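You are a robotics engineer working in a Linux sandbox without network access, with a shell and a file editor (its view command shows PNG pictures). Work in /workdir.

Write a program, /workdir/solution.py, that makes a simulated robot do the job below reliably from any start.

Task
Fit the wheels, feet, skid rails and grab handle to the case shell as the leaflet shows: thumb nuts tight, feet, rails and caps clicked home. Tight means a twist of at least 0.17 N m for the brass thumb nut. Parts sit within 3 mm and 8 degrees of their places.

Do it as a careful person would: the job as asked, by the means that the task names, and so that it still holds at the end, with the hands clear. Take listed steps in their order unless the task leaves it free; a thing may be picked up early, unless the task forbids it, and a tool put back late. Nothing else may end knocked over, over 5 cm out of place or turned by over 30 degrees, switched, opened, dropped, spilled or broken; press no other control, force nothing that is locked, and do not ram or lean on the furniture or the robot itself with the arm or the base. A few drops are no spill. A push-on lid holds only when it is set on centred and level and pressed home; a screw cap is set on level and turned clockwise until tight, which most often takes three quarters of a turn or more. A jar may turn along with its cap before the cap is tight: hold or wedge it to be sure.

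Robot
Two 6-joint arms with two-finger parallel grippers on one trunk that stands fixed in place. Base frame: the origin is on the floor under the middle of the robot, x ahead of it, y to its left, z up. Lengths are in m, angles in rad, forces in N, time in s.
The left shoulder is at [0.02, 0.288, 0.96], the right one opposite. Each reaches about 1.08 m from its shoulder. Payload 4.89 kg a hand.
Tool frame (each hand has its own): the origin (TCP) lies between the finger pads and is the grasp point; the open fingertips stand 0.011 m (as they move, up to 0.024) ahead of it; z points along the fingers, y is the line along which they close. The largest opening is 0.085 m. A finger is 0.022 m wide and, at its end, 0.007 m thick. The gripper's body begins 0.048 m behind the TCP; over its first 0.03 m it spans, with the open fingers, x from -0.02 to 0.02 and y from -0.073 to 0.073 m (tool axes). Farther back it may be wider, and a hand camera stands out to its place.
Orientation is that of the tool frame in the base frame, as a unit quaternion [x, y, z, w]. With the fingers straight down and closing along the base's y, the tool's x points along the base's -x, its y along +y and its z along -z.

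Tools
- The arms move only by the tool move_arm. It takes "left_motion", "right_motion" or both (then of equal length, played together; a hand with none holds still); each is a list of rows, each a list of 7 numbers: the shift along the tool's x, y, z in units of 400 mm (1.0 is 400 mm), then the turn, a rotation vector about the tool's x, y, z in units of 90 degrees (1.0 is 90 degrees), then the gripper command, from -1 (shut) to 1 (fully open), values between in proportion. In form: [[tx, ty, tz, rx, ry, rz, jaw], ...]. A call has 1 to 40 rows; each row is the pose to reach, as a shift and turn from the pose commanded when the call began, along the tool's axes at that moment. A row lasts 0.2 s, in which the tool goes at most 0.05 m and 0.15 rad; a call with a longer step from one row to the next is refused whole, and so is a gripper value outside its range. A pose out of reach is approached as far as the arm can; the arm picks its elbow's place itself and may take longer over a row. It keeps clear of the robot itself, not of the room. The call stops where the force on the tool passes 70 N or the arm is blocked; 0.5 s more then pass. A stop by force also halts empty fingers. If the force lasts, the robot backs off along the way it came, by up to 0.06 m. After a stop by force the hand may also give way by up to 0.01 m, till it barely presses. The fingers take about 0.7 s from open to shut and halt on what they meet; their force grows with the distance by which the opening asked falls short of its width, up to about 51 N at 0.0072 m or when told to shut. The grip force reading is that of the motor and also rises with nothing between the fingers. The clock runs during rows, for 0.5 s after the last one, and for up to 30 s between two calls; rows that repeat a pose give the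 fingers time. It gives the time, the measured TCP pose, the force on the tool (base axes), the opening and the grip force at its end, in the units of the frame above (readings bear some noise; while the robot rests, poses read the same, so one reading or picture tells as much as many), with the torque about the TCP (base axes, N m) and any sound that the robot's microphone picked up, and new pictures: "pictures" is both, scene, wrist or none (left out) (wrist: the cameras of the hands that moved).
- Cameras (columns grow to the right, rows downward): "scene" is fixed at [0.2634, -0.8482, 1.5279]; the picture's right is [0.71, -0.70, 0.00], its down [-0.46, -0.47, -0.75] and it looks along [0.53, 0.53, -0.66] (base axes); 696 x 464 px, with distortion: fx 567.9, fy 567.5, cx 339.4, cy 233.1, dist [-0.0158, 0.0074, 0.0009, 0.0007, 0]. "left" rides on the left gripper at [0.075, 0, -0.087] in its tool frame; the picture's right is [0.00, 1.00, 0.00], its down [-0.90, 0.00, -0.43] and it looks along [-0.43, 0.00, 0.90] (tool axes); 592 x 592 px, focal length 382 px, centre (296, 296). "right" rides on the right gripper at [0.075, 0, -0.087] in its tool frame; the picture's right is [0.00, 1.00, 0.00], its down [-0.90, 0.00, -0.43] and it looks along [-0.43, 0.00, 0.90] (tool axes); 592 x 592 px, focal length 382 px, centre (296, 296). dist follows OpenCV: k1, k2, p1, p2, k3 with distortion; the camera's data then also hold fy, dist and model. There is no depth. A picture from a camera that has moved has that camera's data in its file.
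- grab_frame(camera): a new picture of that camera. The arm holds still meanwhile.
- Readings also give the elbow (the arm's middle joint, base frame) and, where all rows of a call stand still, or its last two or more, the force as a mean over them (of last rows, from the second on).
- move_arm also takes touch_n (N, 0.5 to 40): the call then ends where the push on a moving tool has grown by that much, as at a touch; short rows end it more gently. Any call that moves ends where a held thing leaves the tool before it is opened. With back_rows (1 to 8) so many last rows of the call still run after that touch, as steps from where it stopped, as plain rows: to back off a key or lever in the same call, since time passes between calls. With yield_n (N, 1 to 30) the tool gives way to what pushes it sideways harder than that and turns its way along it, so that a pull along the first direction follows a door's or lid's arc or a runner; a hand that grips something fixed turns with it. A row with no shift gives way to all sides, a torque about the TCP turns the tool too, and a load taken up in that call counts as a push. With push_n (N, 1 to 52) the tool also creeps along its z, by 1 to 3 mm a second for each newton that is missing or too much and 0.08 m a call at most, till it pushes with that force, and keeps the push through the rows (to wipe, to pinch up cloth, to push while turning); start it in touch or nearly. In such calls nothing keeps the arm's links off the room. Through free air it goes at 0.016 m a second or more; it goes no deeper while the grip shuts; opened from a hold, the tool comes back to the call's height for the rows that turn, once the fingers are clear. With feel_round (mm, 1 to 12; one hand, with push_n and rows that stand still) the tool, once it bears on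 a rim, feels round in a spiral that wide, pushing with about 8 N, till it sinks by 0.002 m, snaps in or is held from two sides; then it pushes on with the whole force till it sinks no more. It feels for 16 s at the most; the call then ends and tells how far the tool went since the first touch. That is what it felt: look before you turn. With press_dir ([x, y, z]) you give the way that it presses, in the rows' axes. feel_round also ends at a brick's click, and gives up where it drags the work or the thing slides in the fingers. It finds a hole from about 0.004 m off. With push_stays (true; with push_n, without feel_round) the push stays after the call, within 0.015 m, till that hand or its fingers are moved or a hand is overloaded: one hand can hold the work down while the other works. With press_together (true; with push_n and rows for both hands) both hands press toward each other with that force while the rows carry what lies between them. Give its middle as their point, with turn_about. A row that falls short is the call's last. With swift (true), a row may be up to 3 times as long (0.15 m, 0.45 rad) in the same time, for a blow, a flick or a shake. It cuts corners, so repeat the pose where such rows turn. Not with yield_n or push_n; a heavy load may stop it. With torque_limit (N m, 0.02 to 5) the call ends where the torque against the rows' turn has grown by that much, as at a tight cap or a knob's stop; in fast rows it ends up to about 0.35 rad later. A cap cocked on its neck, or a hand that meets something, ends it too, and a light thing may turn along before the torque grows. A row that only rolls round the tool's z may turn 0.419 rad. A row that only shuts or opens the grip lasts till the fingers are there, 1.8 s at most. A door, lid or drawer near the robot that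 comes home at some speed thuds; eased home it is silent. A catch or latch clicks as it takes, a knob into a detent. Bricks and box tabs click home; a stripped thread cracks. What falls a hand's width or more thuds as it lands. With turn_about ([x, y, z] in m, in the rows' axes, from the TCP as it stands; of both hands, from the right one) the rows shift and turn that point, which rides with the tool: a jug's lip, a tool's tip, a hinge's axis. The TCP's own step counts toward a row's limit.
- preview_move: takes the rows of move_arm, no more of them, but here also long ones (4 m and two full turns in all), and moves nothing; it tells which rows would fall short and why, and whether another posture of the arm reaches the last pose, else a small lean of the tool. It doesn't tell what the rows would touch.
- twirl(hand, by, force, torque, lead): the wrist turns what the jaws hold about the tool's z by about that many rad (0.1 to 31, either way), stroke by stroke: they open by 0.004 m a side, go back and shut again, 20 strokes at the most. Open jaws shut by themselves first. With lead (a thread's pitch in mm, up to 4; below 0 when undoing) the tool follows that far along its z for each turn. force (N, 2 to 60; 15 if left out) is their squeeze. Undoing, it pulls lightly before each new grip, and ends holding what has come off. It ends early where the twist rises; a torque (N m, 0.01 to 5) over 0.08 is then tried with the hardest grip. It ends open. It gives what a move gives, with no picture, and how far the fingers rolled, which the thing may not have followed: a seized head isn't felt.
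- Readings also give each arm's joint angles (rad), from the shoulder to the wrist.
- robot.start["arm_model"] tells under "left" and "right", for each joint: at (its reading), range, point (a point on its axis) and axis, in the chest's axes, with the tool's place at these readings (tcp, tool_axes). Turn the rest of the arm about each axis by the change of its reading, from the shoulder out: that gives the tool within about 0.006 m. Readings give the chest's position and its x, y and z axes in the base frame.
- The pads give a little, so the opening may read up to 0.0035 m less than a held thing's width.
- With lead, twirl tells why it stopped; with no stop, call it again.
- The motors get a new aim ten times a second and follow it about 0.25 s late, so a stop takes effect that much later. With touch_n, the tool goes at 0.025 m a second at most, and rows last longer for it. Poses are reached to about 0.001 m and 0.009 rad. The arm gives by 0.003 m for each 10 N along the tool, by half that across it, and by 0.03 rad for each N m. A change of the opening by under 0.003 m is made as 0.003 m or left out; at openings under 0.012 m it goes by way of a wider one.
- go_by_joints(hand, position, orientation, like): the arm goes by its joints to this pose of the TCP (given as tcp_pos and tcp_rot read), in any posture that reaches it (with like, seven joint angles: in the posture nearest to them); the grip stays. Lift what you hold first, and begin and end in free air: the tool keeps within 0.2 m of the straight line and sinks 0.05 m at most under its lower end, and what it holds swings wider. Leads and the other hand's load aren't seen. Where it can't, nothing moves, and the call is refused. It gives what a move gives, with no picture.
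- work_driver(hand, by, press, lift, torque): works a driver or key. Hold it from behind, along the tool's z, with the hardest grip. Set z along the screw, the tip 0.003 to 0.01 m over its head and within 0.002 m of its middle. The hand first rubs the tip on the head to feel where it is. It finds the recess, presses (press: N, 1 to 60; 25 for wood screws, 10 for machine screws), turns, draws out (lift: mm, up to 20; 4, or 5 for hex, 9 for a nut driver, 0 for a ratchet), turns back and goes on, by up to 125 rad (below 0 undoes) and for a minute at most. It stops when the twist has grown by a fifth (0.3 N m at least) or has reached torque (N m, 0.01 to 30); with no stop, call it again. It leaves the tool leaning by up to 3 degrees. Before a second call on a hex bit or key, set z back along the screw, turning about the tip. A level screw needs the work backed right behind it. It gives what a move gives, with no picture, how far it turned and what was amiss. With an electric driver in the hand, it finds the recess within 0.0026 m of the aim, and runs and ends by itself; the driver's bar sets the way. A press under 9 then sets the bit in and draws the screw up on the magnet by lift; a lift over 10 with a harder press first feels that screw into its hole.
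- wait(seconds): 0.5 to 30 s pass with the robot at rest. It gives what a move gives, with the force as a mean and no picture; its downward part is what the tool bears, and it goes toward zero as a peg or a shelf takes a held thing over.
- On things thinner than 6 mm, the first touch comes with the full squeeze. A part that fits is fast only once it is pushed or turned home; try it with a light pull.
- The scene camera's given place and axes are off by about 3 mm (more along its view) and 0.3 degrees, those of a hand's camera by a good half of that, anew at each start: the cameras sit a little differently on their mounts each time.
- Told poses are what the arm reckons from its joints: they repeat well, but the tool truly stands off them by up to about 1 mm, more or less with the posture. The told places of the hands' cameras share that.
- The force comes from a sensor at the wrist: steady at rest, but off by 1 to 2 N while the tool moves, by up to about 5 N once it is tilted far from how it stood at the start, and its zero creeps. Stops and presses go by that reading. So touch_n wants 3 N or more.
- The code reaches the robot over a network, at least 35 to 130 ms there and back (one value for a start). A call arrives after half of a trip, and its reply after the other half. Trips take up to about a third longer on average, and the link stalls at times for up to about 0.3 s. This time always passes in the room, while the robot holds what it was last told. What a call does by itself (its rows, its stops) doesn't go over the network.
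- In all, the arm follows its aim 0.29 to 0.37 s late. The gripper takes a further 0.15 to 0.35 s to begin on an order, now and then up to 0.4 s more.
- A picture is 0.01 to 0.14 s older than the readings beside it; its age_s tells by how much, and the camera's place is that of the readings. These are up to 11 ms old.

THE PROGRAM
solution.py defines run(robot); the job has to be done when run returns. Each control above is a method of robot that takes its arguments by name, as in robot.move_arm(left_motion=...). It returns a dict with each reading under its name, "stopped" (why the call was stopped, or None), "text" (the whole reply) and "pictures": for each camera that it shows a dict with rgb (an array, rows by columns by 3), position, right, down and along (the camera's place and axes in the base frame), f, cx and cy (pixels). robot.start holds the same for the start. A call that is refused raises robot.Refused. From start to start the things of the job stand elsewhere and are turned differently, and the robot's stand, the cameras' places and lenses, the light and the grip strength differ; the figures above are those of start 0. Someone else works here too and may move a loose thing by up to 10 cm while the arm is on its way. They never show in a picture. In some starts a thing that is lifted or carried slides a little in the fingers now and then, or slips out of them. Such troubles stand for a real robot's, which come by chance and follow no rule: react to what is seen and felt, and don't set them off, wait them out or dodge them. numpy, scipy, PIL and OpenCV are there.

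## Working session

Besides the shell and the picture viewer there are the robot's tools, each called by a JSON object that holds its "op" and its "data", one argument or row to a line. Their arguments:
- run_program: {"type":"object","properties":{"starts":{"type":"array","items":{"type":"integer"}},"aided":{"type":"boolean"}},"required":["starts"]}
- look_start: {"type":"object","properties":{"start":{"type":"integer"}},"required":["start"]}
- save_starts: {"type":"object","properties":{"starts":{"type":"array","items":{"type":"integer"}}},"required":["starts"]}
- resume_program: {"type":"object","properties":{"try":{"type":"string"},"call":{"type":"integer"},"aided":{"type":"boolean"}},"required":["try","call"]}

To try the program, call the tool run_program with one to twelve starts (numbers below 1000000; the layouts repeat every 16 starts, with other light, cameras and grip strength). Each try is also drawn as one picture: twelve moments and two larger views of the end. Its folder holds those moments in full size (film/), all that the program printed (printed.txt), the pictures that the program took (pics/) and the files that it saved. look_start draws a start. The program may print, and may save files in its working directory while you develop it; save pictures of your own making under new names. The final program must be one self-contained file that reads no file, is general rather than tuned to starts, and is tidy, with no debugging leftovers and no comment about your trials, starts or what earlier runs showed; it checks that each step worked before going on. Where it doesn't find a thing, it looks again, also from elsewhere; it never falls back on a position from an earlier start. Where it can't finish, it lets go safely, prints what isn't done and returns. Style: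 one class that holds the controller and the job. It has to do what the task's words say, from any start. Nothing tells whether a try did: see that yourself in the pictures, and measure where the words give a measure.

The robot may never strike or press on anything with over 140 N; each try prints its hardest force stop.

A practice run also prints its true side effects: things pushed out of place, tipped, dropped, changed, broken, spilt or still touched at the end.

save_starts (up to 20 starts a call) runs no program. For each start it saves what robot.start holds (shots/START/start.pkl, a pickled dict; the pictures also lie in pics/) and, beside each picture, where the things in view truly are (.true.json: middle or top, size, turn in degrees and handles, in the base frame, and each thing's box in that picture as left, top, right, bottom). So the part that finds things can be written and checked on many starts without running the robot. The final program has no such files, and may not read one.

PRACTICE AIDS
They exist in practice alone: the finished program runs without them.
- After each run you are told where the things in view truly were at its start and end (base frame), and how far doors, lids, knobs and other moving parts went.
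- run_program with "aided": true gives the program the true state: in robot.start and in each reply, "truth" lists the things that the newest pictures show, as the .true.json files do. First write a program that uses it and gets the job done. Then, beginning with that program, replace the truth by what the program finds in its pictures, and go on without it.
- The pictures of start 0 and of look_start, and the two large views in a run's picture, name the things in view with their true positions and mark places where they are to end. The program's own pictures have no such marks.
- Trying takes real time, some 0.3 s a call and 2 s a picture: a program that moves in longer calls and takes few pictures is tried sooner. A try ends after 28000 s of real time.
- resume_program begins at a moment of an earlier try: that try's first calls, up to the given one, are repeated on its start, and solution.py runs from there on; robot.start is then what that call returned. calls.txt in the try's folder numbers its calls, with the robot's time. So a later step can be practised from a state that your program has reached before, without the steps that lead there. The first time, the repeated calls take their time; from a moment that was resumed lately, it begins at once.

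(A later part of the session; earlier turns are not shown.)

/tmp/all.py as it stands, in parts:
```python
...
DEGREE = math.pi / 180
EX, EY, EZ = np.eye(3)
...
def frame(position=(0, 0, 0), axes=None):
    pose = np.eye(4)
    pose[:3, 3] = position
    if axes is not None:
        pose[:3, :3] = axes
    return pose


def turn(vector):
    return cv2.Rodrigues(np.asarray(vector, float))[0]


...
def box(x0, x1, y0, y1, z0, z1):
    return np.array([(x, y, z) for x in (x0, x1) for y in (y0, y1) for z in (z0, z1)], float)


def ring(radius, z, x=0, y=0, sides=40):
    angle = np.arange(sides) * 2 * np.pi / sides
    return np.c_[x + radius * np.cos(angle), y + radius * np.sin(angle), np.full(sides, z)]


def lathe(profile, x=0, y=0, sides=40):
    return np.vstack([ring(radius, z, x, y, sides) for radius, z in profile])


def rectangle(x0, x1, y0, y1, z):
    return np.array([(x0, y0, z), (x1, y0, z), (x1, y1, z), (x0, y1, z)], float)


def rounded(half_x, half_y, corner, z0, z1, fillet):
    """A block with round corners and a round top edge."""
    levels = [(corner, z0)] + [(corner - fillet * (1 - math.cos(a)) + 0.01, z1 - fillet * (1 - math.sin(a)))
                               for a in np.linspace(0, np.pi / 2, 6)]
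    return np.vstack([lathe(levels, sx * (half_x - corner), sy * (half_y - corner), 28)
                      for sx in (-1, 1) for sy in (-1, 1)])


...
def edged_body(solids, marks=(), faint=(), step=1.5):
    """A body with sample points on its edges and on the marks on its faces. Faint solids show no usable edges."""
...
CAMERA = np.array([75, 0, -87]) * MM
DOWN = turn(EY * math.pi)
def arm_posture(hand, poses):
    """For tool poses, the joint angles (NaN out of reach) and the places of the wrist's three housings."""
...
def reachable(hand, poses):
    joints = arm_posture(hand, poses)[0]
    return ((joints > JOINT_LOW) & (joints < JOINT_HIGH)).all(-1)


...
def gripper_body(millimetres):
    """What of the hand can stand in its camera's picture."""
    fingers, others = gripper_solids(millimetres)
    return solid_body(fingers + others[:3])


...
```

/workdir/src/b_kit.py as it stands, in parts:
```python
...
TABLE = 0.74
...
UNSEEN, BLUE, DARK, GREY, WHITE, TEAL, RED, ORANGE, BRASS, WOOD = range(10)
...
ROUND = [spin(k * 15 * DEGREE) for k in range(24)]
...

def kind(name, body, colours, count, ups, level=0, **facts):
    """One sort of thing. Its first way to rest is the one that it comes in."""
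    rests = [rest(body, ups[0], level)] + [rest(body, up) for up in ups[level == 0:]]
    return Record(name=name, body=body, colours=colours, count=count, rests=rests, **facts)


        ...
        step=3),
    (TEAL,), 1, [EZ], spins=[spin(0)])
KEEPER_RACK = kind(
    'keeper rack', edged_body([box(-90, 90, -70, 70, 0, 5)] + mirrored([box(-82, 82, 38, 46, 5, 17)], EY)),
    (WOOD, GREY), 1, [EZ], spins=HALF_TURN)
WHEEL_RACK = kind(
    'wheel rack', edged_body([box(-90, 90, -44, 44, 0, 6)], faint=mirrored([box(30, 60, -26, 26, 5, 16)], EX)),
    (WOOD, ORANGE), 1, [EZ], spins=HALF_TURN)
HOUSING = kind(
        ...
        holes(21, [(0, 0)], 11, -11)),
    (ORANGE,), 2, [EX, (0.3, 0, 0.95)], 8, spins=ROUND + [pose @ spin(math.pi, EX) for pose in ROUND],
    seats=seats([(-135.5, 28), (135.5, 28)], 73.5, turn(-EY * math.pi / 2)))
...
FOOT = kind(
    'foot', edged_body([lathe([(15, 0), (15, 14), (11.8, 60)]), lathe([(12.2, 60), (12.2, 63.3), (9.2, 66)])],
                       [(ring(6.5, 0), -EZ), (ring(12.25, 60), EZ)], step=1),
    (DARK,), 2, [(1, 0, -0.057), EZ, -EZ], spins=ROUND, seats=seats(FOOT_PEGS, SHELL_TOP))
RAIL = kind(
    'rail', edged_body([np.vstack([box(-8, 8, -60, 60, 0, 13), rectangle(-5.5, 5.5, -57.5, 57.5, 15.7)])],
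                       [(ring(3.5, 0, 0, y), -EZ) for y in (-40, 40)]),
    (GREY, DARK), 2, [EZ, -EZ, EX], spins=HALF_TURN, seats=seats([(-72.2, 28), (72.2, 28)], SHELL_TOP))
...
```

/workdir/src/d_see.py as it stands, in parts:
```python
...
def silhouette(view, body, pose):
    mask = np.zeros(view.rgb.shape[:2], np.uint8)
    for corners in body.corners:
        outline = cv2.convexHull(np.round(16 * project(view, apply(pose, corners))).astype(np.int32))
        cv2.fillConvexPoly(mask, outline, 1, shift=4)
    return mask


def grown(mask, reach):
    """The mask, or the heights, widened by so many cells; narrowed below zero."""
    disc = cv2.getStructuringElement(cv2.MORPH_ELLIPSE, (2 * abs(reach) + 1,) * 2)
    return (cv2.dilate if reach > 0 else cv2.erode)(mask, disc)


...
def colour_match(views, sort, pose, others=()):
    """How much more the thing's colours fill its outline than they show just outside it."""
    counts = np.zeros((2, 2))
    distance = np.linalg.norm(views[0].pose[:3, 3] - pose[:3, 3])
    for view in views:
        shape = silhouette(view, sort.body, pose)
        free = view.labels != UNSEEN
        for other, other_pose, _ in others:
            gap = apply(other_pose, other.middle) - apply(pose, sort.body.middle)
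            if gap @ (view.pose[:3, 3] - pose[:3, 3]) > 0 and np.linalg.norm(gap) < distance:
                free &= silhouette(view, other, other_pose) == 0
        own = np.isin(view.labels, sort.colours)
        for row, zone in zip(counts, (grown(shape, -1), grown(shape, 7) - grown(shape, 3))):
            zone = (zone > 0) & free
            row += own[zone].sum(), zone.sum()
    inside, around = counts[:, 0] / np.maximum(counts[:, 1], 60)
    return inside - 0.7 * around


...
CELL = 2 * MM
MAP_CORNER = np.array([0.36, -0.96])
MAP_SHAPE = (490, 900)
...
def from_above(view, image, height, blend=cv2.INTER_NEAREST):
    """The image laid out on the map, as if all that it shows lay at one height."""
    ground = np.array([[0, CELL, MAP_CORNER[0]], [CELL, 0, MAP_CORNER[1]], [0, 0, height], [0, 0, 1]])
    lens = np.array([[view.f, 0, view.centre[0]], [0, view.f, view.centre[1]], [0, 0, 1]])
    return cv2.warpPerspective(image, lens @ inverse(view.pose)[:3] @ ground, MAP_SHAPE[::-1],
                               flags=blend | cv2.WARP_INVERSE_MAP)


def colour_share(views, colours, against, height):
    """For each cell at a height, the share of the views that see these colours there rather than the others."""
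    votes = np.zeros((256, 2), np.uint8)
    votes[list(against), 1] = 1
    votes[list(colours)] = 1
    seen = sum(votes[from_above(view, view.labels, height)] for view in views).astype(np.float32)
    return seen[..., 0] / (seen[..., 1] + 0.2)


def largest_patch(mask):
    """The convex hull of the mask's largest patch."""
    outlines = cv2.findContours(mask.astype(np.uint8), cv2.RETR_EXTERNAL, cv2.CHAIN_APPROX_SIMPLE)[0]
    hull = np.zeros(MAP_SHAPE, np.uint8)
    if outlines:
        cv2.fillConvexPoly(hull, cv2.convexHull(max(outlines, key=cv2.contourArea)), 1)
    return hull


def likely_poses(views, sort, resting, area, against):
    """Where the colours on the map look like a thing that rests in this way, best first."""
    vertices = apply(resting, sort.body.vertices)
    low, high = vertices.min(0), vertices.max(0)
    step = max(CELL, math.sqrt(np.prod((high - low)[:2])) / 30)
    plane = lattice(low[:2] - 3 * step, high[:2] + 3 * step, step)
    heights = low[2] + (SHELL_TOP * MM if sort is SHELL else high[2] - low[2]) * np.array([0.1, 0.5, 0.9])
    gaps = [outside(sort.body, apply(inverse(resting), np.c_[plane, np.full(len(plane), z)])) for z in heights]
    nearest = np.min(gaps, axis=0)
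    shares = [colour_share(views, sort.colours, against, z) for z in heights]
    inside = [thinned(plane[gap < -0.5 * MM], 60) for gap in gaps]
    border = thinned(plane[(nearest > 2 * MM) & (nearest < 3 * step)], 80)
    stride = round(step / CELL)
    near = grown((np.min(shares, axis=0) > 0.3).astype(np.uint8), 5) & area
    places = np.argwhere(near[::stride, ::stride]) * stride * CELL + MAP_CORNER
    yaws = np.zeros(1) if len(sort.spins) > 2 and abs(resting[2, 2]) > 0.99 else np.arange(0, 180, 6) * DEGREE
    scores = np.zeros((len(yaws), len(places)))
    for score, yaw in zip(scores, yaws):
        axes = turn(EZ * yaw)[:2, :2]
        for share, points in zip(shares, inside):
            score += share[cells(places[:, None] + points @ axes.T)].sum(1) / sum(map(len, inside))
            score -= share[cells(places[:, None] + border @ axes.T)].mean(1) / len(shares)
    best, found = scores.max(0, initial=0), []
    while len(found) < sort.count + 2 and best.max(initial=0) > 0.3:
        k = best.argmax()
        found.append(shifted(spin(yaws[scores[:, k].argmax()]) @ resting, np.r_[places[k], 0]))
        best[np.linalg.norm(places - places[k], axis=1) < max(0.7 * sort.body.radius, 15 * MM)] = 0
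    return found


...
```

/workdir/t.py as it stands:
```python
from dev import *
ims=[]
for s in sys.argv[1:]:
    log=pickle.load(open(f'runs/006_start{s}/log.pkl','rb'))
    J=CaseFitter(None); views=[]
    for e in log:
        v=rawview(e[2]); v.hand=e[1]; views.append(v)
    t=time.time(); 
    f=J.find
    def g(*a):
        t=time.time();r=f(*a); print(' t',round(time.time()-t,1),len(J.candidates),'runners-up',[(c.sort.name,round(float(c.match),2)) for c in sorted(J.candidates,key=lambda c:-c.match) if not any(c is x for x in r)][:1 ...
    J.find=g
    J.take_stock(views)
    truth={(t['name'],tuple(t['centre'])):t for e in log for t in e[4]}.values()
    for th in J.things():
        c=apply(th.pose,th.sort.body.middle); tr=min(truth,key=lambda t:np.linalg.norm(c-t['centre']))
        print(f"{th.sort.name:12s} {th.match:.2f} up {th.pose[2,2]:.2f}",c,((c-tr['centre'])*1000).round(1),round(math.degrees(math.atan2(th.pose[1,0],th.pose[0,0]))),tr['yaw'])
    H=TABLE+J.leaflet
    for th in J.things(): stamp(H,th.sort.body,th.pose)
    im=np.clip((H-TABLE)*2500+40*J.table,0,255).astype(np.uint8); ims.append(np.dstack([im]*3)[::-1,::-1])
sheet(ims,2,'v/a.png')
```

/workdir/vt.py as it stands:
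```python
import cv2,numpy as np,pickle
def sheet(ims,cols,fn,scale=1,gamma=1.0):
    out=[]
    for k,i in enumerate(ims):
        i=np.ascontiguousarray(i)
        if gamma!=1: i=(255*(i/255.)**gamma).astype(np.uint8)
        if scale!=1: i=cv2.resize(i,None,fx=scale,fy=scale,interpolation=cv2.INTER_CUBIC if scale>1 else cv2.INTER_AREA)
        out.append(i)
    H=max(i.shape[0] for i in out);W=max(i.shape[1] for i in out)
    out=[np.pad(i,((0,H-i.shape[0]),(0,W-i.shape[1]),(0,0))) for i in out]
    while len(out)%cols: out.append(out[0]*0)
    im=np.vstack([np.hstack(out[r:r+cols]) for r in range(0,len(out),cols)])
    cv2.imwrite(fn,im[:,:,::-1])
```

View /workdir/v/a.png

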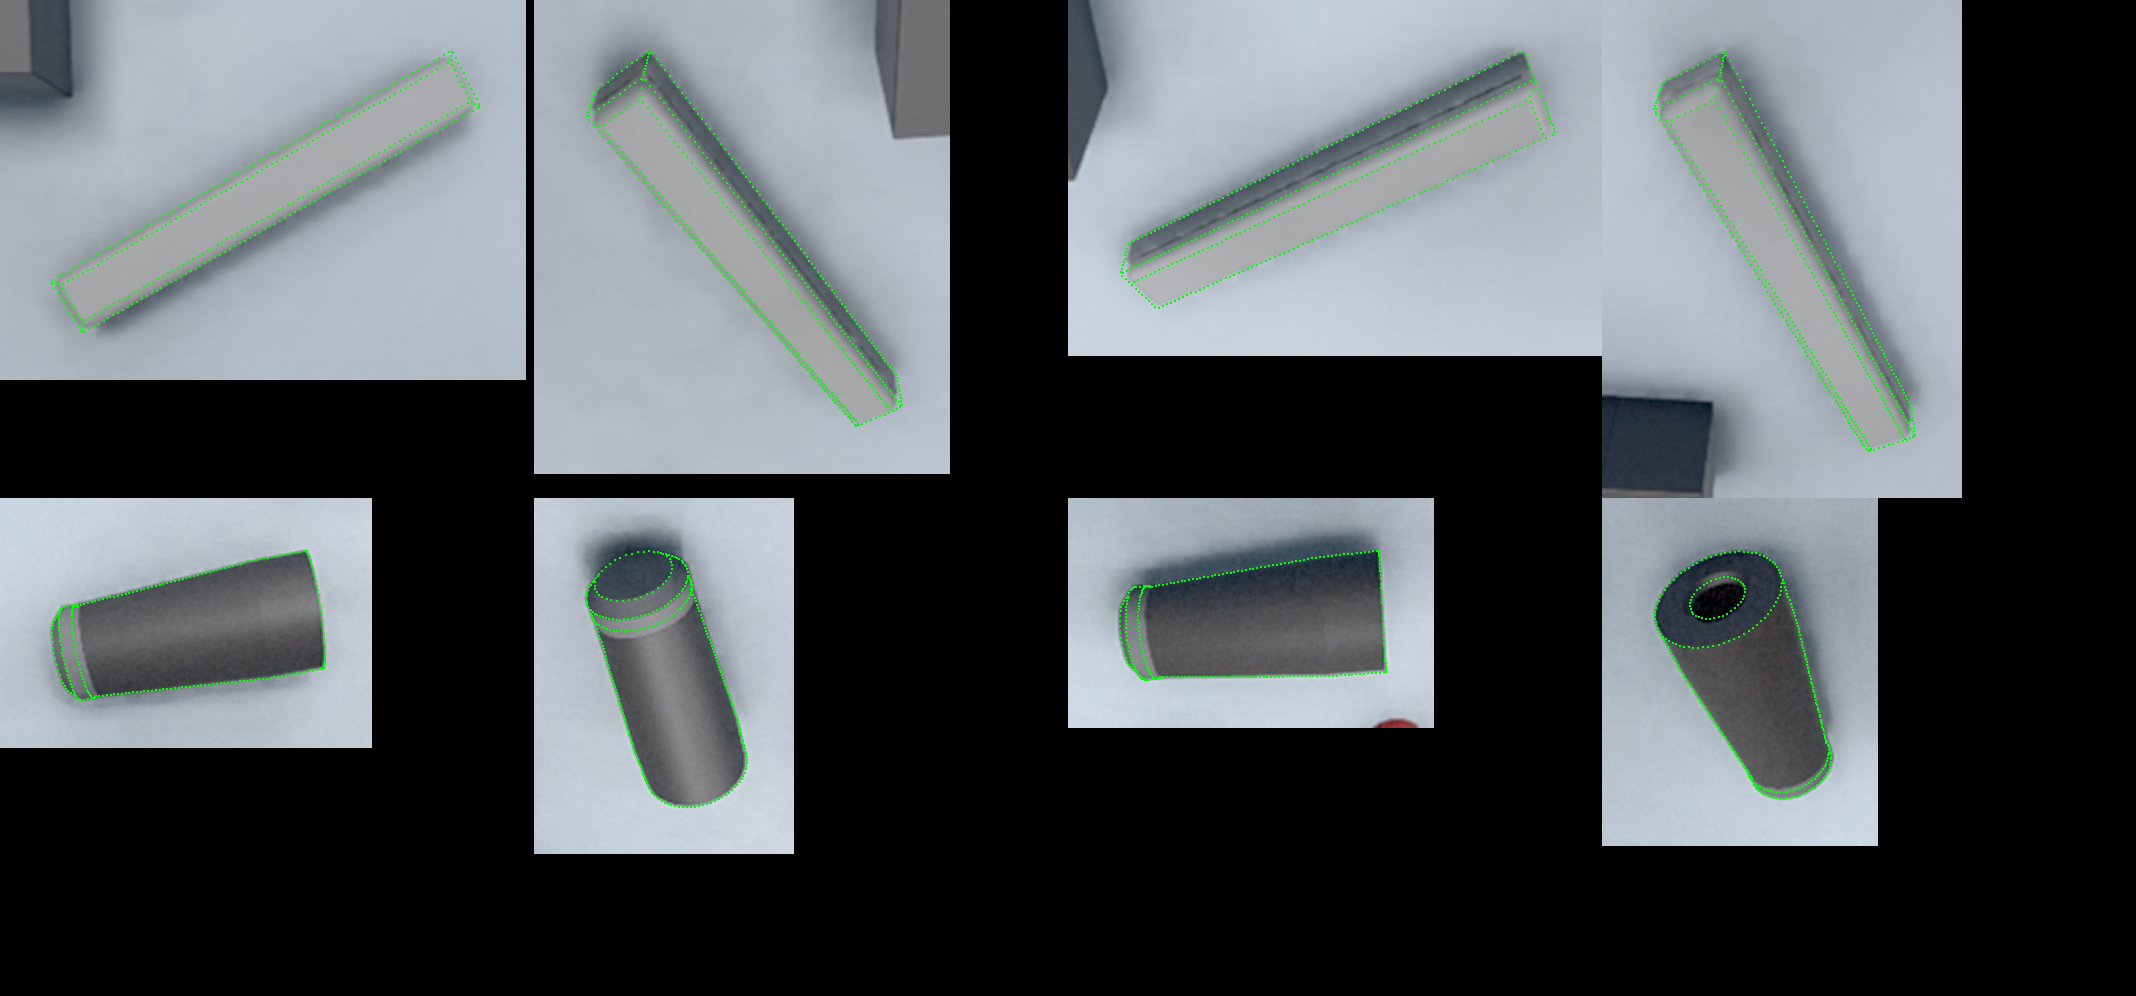

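```bash
cd /workdir && python - <<'E'
s=open('src/b_kit.py').read()
s=s.replace("""[lathe([(15, 0), (15, 14), (11.8, 60)]), lathe([(12.2, 60), (12.2, 63.3), (9.2, 66)])],
                       [(ring(6.5, 0), -EZ), (ring(12.25, 60), EZ)], step=1)""","""[lathe([(15, 0), (15, 14), (12, 58.3), (12, 62), (11.3, 64.3), (9.2, 66)])],
                       [(ring(6.5, 0), -EZ)], step=1)""")
s=s.replace("""edged_body([np.vstack([box(-8, 8, -60, 60, 0, 13), rectangle(-5.5, 5.5, -57.5, 57.5, 15.7)])],
                       [(ring""","""edged_body([np.vstack([box(-8, 8, -60, 60, 0, 9), rounded(8, 60, 3, 9, 15.7, 3)])],
                       [(ring""")
s=s.replace("def kind(name, body, colours, count, ups, level=0, **facts):","def kind(name, body, colours, count, ups, level=0, trim=(), **facts):").replace("colours=colours, count","colours=colours, trim=trim, count")
s=s.replace("(TEAL,), 1, [EZ], spins","(TEAL,), 1, [EZ], trim=(WHITE,), spins")
s=s.replace("(WOOD, GREY), 1, [EZ], spins","(WOOD,), 1, [EZ], trim=(GREY, DARK), spins").replace("(WOOD, ORANGE), 1, [EZ], spins","(WOOD,), 1, [EZ], trim=(ORANGE, GREY, DARK), spins")
s=s.replace("(0.3, 0, 0.95)], 8, spins=ROUND + ","(0.3, 0, 0.95)], 8, (GREY, DARK, WHITE),\n    spins=ROUND + ")
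s=s.replace("(DARK,), 2, [(1, 0, -0.057), EZ, -EZ], spins","(DARK,), 2, [(1, 0, -0.057), EZ, -EZ], trim=(GREY,), spins")
open('src/b_kit.py','w').write(s)
s=open('src/d_see.py').read()
a=s.index("    votes = np.zeros((256, 2)"); b=s.index("def largest_patch")
s=s[:a]+'''    votes = np.zeros(256, np.uint8)
    votes[list(against)] = 1
    votes[list(colours)] = 17
    seen = sum(cv2.LUT(from_above(view, view.labels, height), votes) for view in views[-15:])
    return (seen >> 4) / ((seen & 15) + np.float32(0.2))


'''+s[b:]
a=s.index("    near = grown((np.min(shares"); b=s.index("    best, found = scores.max")
s=s[:a]+'''    near = grown((np.min(shares, axis=0) > 0.4).astype(np.uint8), 6) & area
    spots = np.argwhere(near[::stride, ::stride]) * stride
    places, starts = spots * CELL + MAP_CORNER, spots @ (MAP_SHAPE[1], 1)
    yaws = np.zeros(1) if len(sort.spins) > 2 and abs(resting[2, 2]) > 0.99 else np.arange(0, 180, 6) * DEGREE
    scores = np.zeros((len(yaws), len(places)))
    for score, yaw in zip(scores, yaws):
        for share, points in zip(shares, inside):
            for pattern, weight in ((points, 1 / sum(map(len, inside))), (border, -1 / (len(shares) * len(border)))):
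                offsets = np.rint(pattern @ turn(-EZ * yaw)[:2, :2] / CELL).astype(int) @ (MAP_SHAPE[1], 1)
                score += weight * share.take(offsets[:, None] + starts, mode='clip').sum(0)
'''+s[b:]
s=s.replace("""        own = np.isin(view.labels, sort.colours)
""","""        own = np.isin(view.labels, sort.colours)
        free &= ~np.isin(view.labels, sort.trim)
""")
open('src/d_see.py','w').write(s)
E
cat > t2.py <<'E'
from dev import *
a=math.asin(0.43)
mount=frame(CAMERA,np.array([[0,1,0],[-math.cos(a),0,-math.sin(a)],[-math.sin(a),0,math.cos(a)]]).T)
def tool(x,y,yaw,lean,z=1.05): return frame((x,y,z),turn(EZ*yaw*DEGREE)@DOWN@turn(-EY*lean*DEGREE))
v0=Record(pose=mount,f=382.3,centre=np.array([295.5,295.5]),rgb=np.zeros((592,592,3)))
free=(grown(silhouette(v0,gripper_body(85),np.eye(4)),8)==0).astype(np.uint8); free[:10]=0;free[:,:10]=0;free[:,-10:]=0; free[480:]=0
def cover(h,p):
    T=tool(*p)
    if not reachable(h,T): return None
    v0.pose=T@mount
    return from_above(v0,free,TABLE+0.02)[::5,::5].astype(int)
X,Y=np.mgrid[0:490:5,0:900:5]*CELL+MAP_CORNER[:,None,None]
want=(X>0.57)&(X<1.17)&(Y>-0.8)&(Y<0.62)
L={'right':[(0.72,-0.6,-45,0),(0.78,-0.6,35,10),(0.72,-0.33,45,0),(0.8,-0.33,-35,12),(0.72,-0.08,-45,0),(0.76,-0.08,40,10)],
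   'left':[(0.72,0.42,45,0),(0.79,0.38,-35,12),(0.72,0.16,-45,0),(0.78,0.1,40,12)]}
for h in L:
    for p in L[h]: print(h,p,reachable(h,tool(*p)),arm_posture(h,tool(*p))[0])
c=sum(cover(h,p) for h in L for p in L[h] if cover(h,p) is not None)
print([round((c[want]>=k).mean(),3) for k in (1,2,3)])
for r in c[20:84:3,14:160:2][::-1,::-1]: print(''.join(map(str,r)))
E
python t2.py; python t.py 18 | cut -c1-150 | head -5
```

```text
right (0.72, -0.6, -45, 0) True [-0.463  0.443  1.26   1.704  1.571  0.322]
right (0.78, -0.6, 35, 10) True [-0.478  0.527  1.164  1.773  1.416 -1.082]
right (0.72, -0.33, 45, 0) True [-0.067  0.399  1.325  1.724  1.571 -0.852]
right (0.8, -0.33, -35, 12) True [-0.022  0.517  1.207  1.9    1.687  0.579]
right (0.72, -0.08, -45, 0) True [0.294 0.596 1.024 1.621 1.571 1.08 ]
right (0.76, -0.08, 40, 10) True [ 0.256  0.59   1.084  1.832  1.496 -0.437]
left (0.72, 0.42, 45, 0) True [-0.204  0.384  1.346  1.73   1.571  0.581]
left (0.79, 0.38, -35, 12) True [-0.18   0.465  1.279  1.893  1.422 -0.779]
left (0.72, 0.16, -45, 0) True [ 0.185  0.508  1.164  1.672  1.571 -0.6  ]
left (0.78, 0.1, 40, 12) True [0.302 0.671 0.944 1.73  1.747 0.99 ]
[np.float64(0.994), np.float64(0.877), np.float64(0.683)]
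0001222222112112233333222223332222112211232222111122222222121111222221111
0111222222222213333344322223332232212223332222111233222222322111222222111
1112322222222343333444422223344333212334463222211333222223332112222332111
1122322222244444334444432233345543223334455322222333322233333112222333111
2223332222334444334444333333445555223234555333222333332233332222223333310
2223332233334444444444333333455555312244555533322333333333332222223332211
1123333233344444554444433334555544433234455533333333334333333222233222211
1122233322234445555444333345554445443344444454333433344433332222322222221
1122222333333355555544444455544455554455444444434444444443333333222222221
1122222223333344455544444455445555555566655544444444544444333332222222222
1122222222333444444554444555455767777766666544344445555444433333233333333
2322222222234444444455445556666677777777766654444455555544433333333333333
2233334444444444444445555555666666676676666555544555555444443333333333333
2222344444455555555555555555555556554554555554444554444444444333333333311
1222223344555555555555665555555554344333444544445444444444444333333321111
1111222233345555555555445555555333323333333334433344444444443333332111111
1111111222233455555554444555533333323333222233333334444444333332211111111
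1111111111222334455444445544444444444433333333333444455554433221111111111
1111111111111223443344433333444444444333333333222334445444222111111111111
1111111111111111123332232222234444433333333222222222343222211111111111111
1111111111111110000222111122222343333333222222222222001101111111111111111
1111111111111000000001111111122112233222222222222110000000011111111111111
 t 1.2 6 runners-up [('shell', 0.76), ('shell', 0.36), ('shell', 0.36), ('shell', 0.34), ('shell', 0.34)]
 t 12.8 95 runners-up [('rail', 0.82), ('housing', 0.81), ('rail', 0.81), ('cap', 0.79), ('cap', 0.78), ('thumb nut', 0.77), ('thumb nut', 0.77), ('ca
 t 1.4 6 runners-up [('wheel rack', 0.5), ('keeper rack', 0.46), ('wheel rack', 0.46), ('keeper rack', 0.45), ('wheel rack', 0.43), ('keeper rack', 0.
shell        0.82 up 1.00 [0.816 0.006 0.785] [-0.1  1.6  0.3] -9 -9.0
cap          0.94 up 1.00 [ 0.677 -0.162  0.747] [1.8 0.1 0.5] 0 -101.0
```

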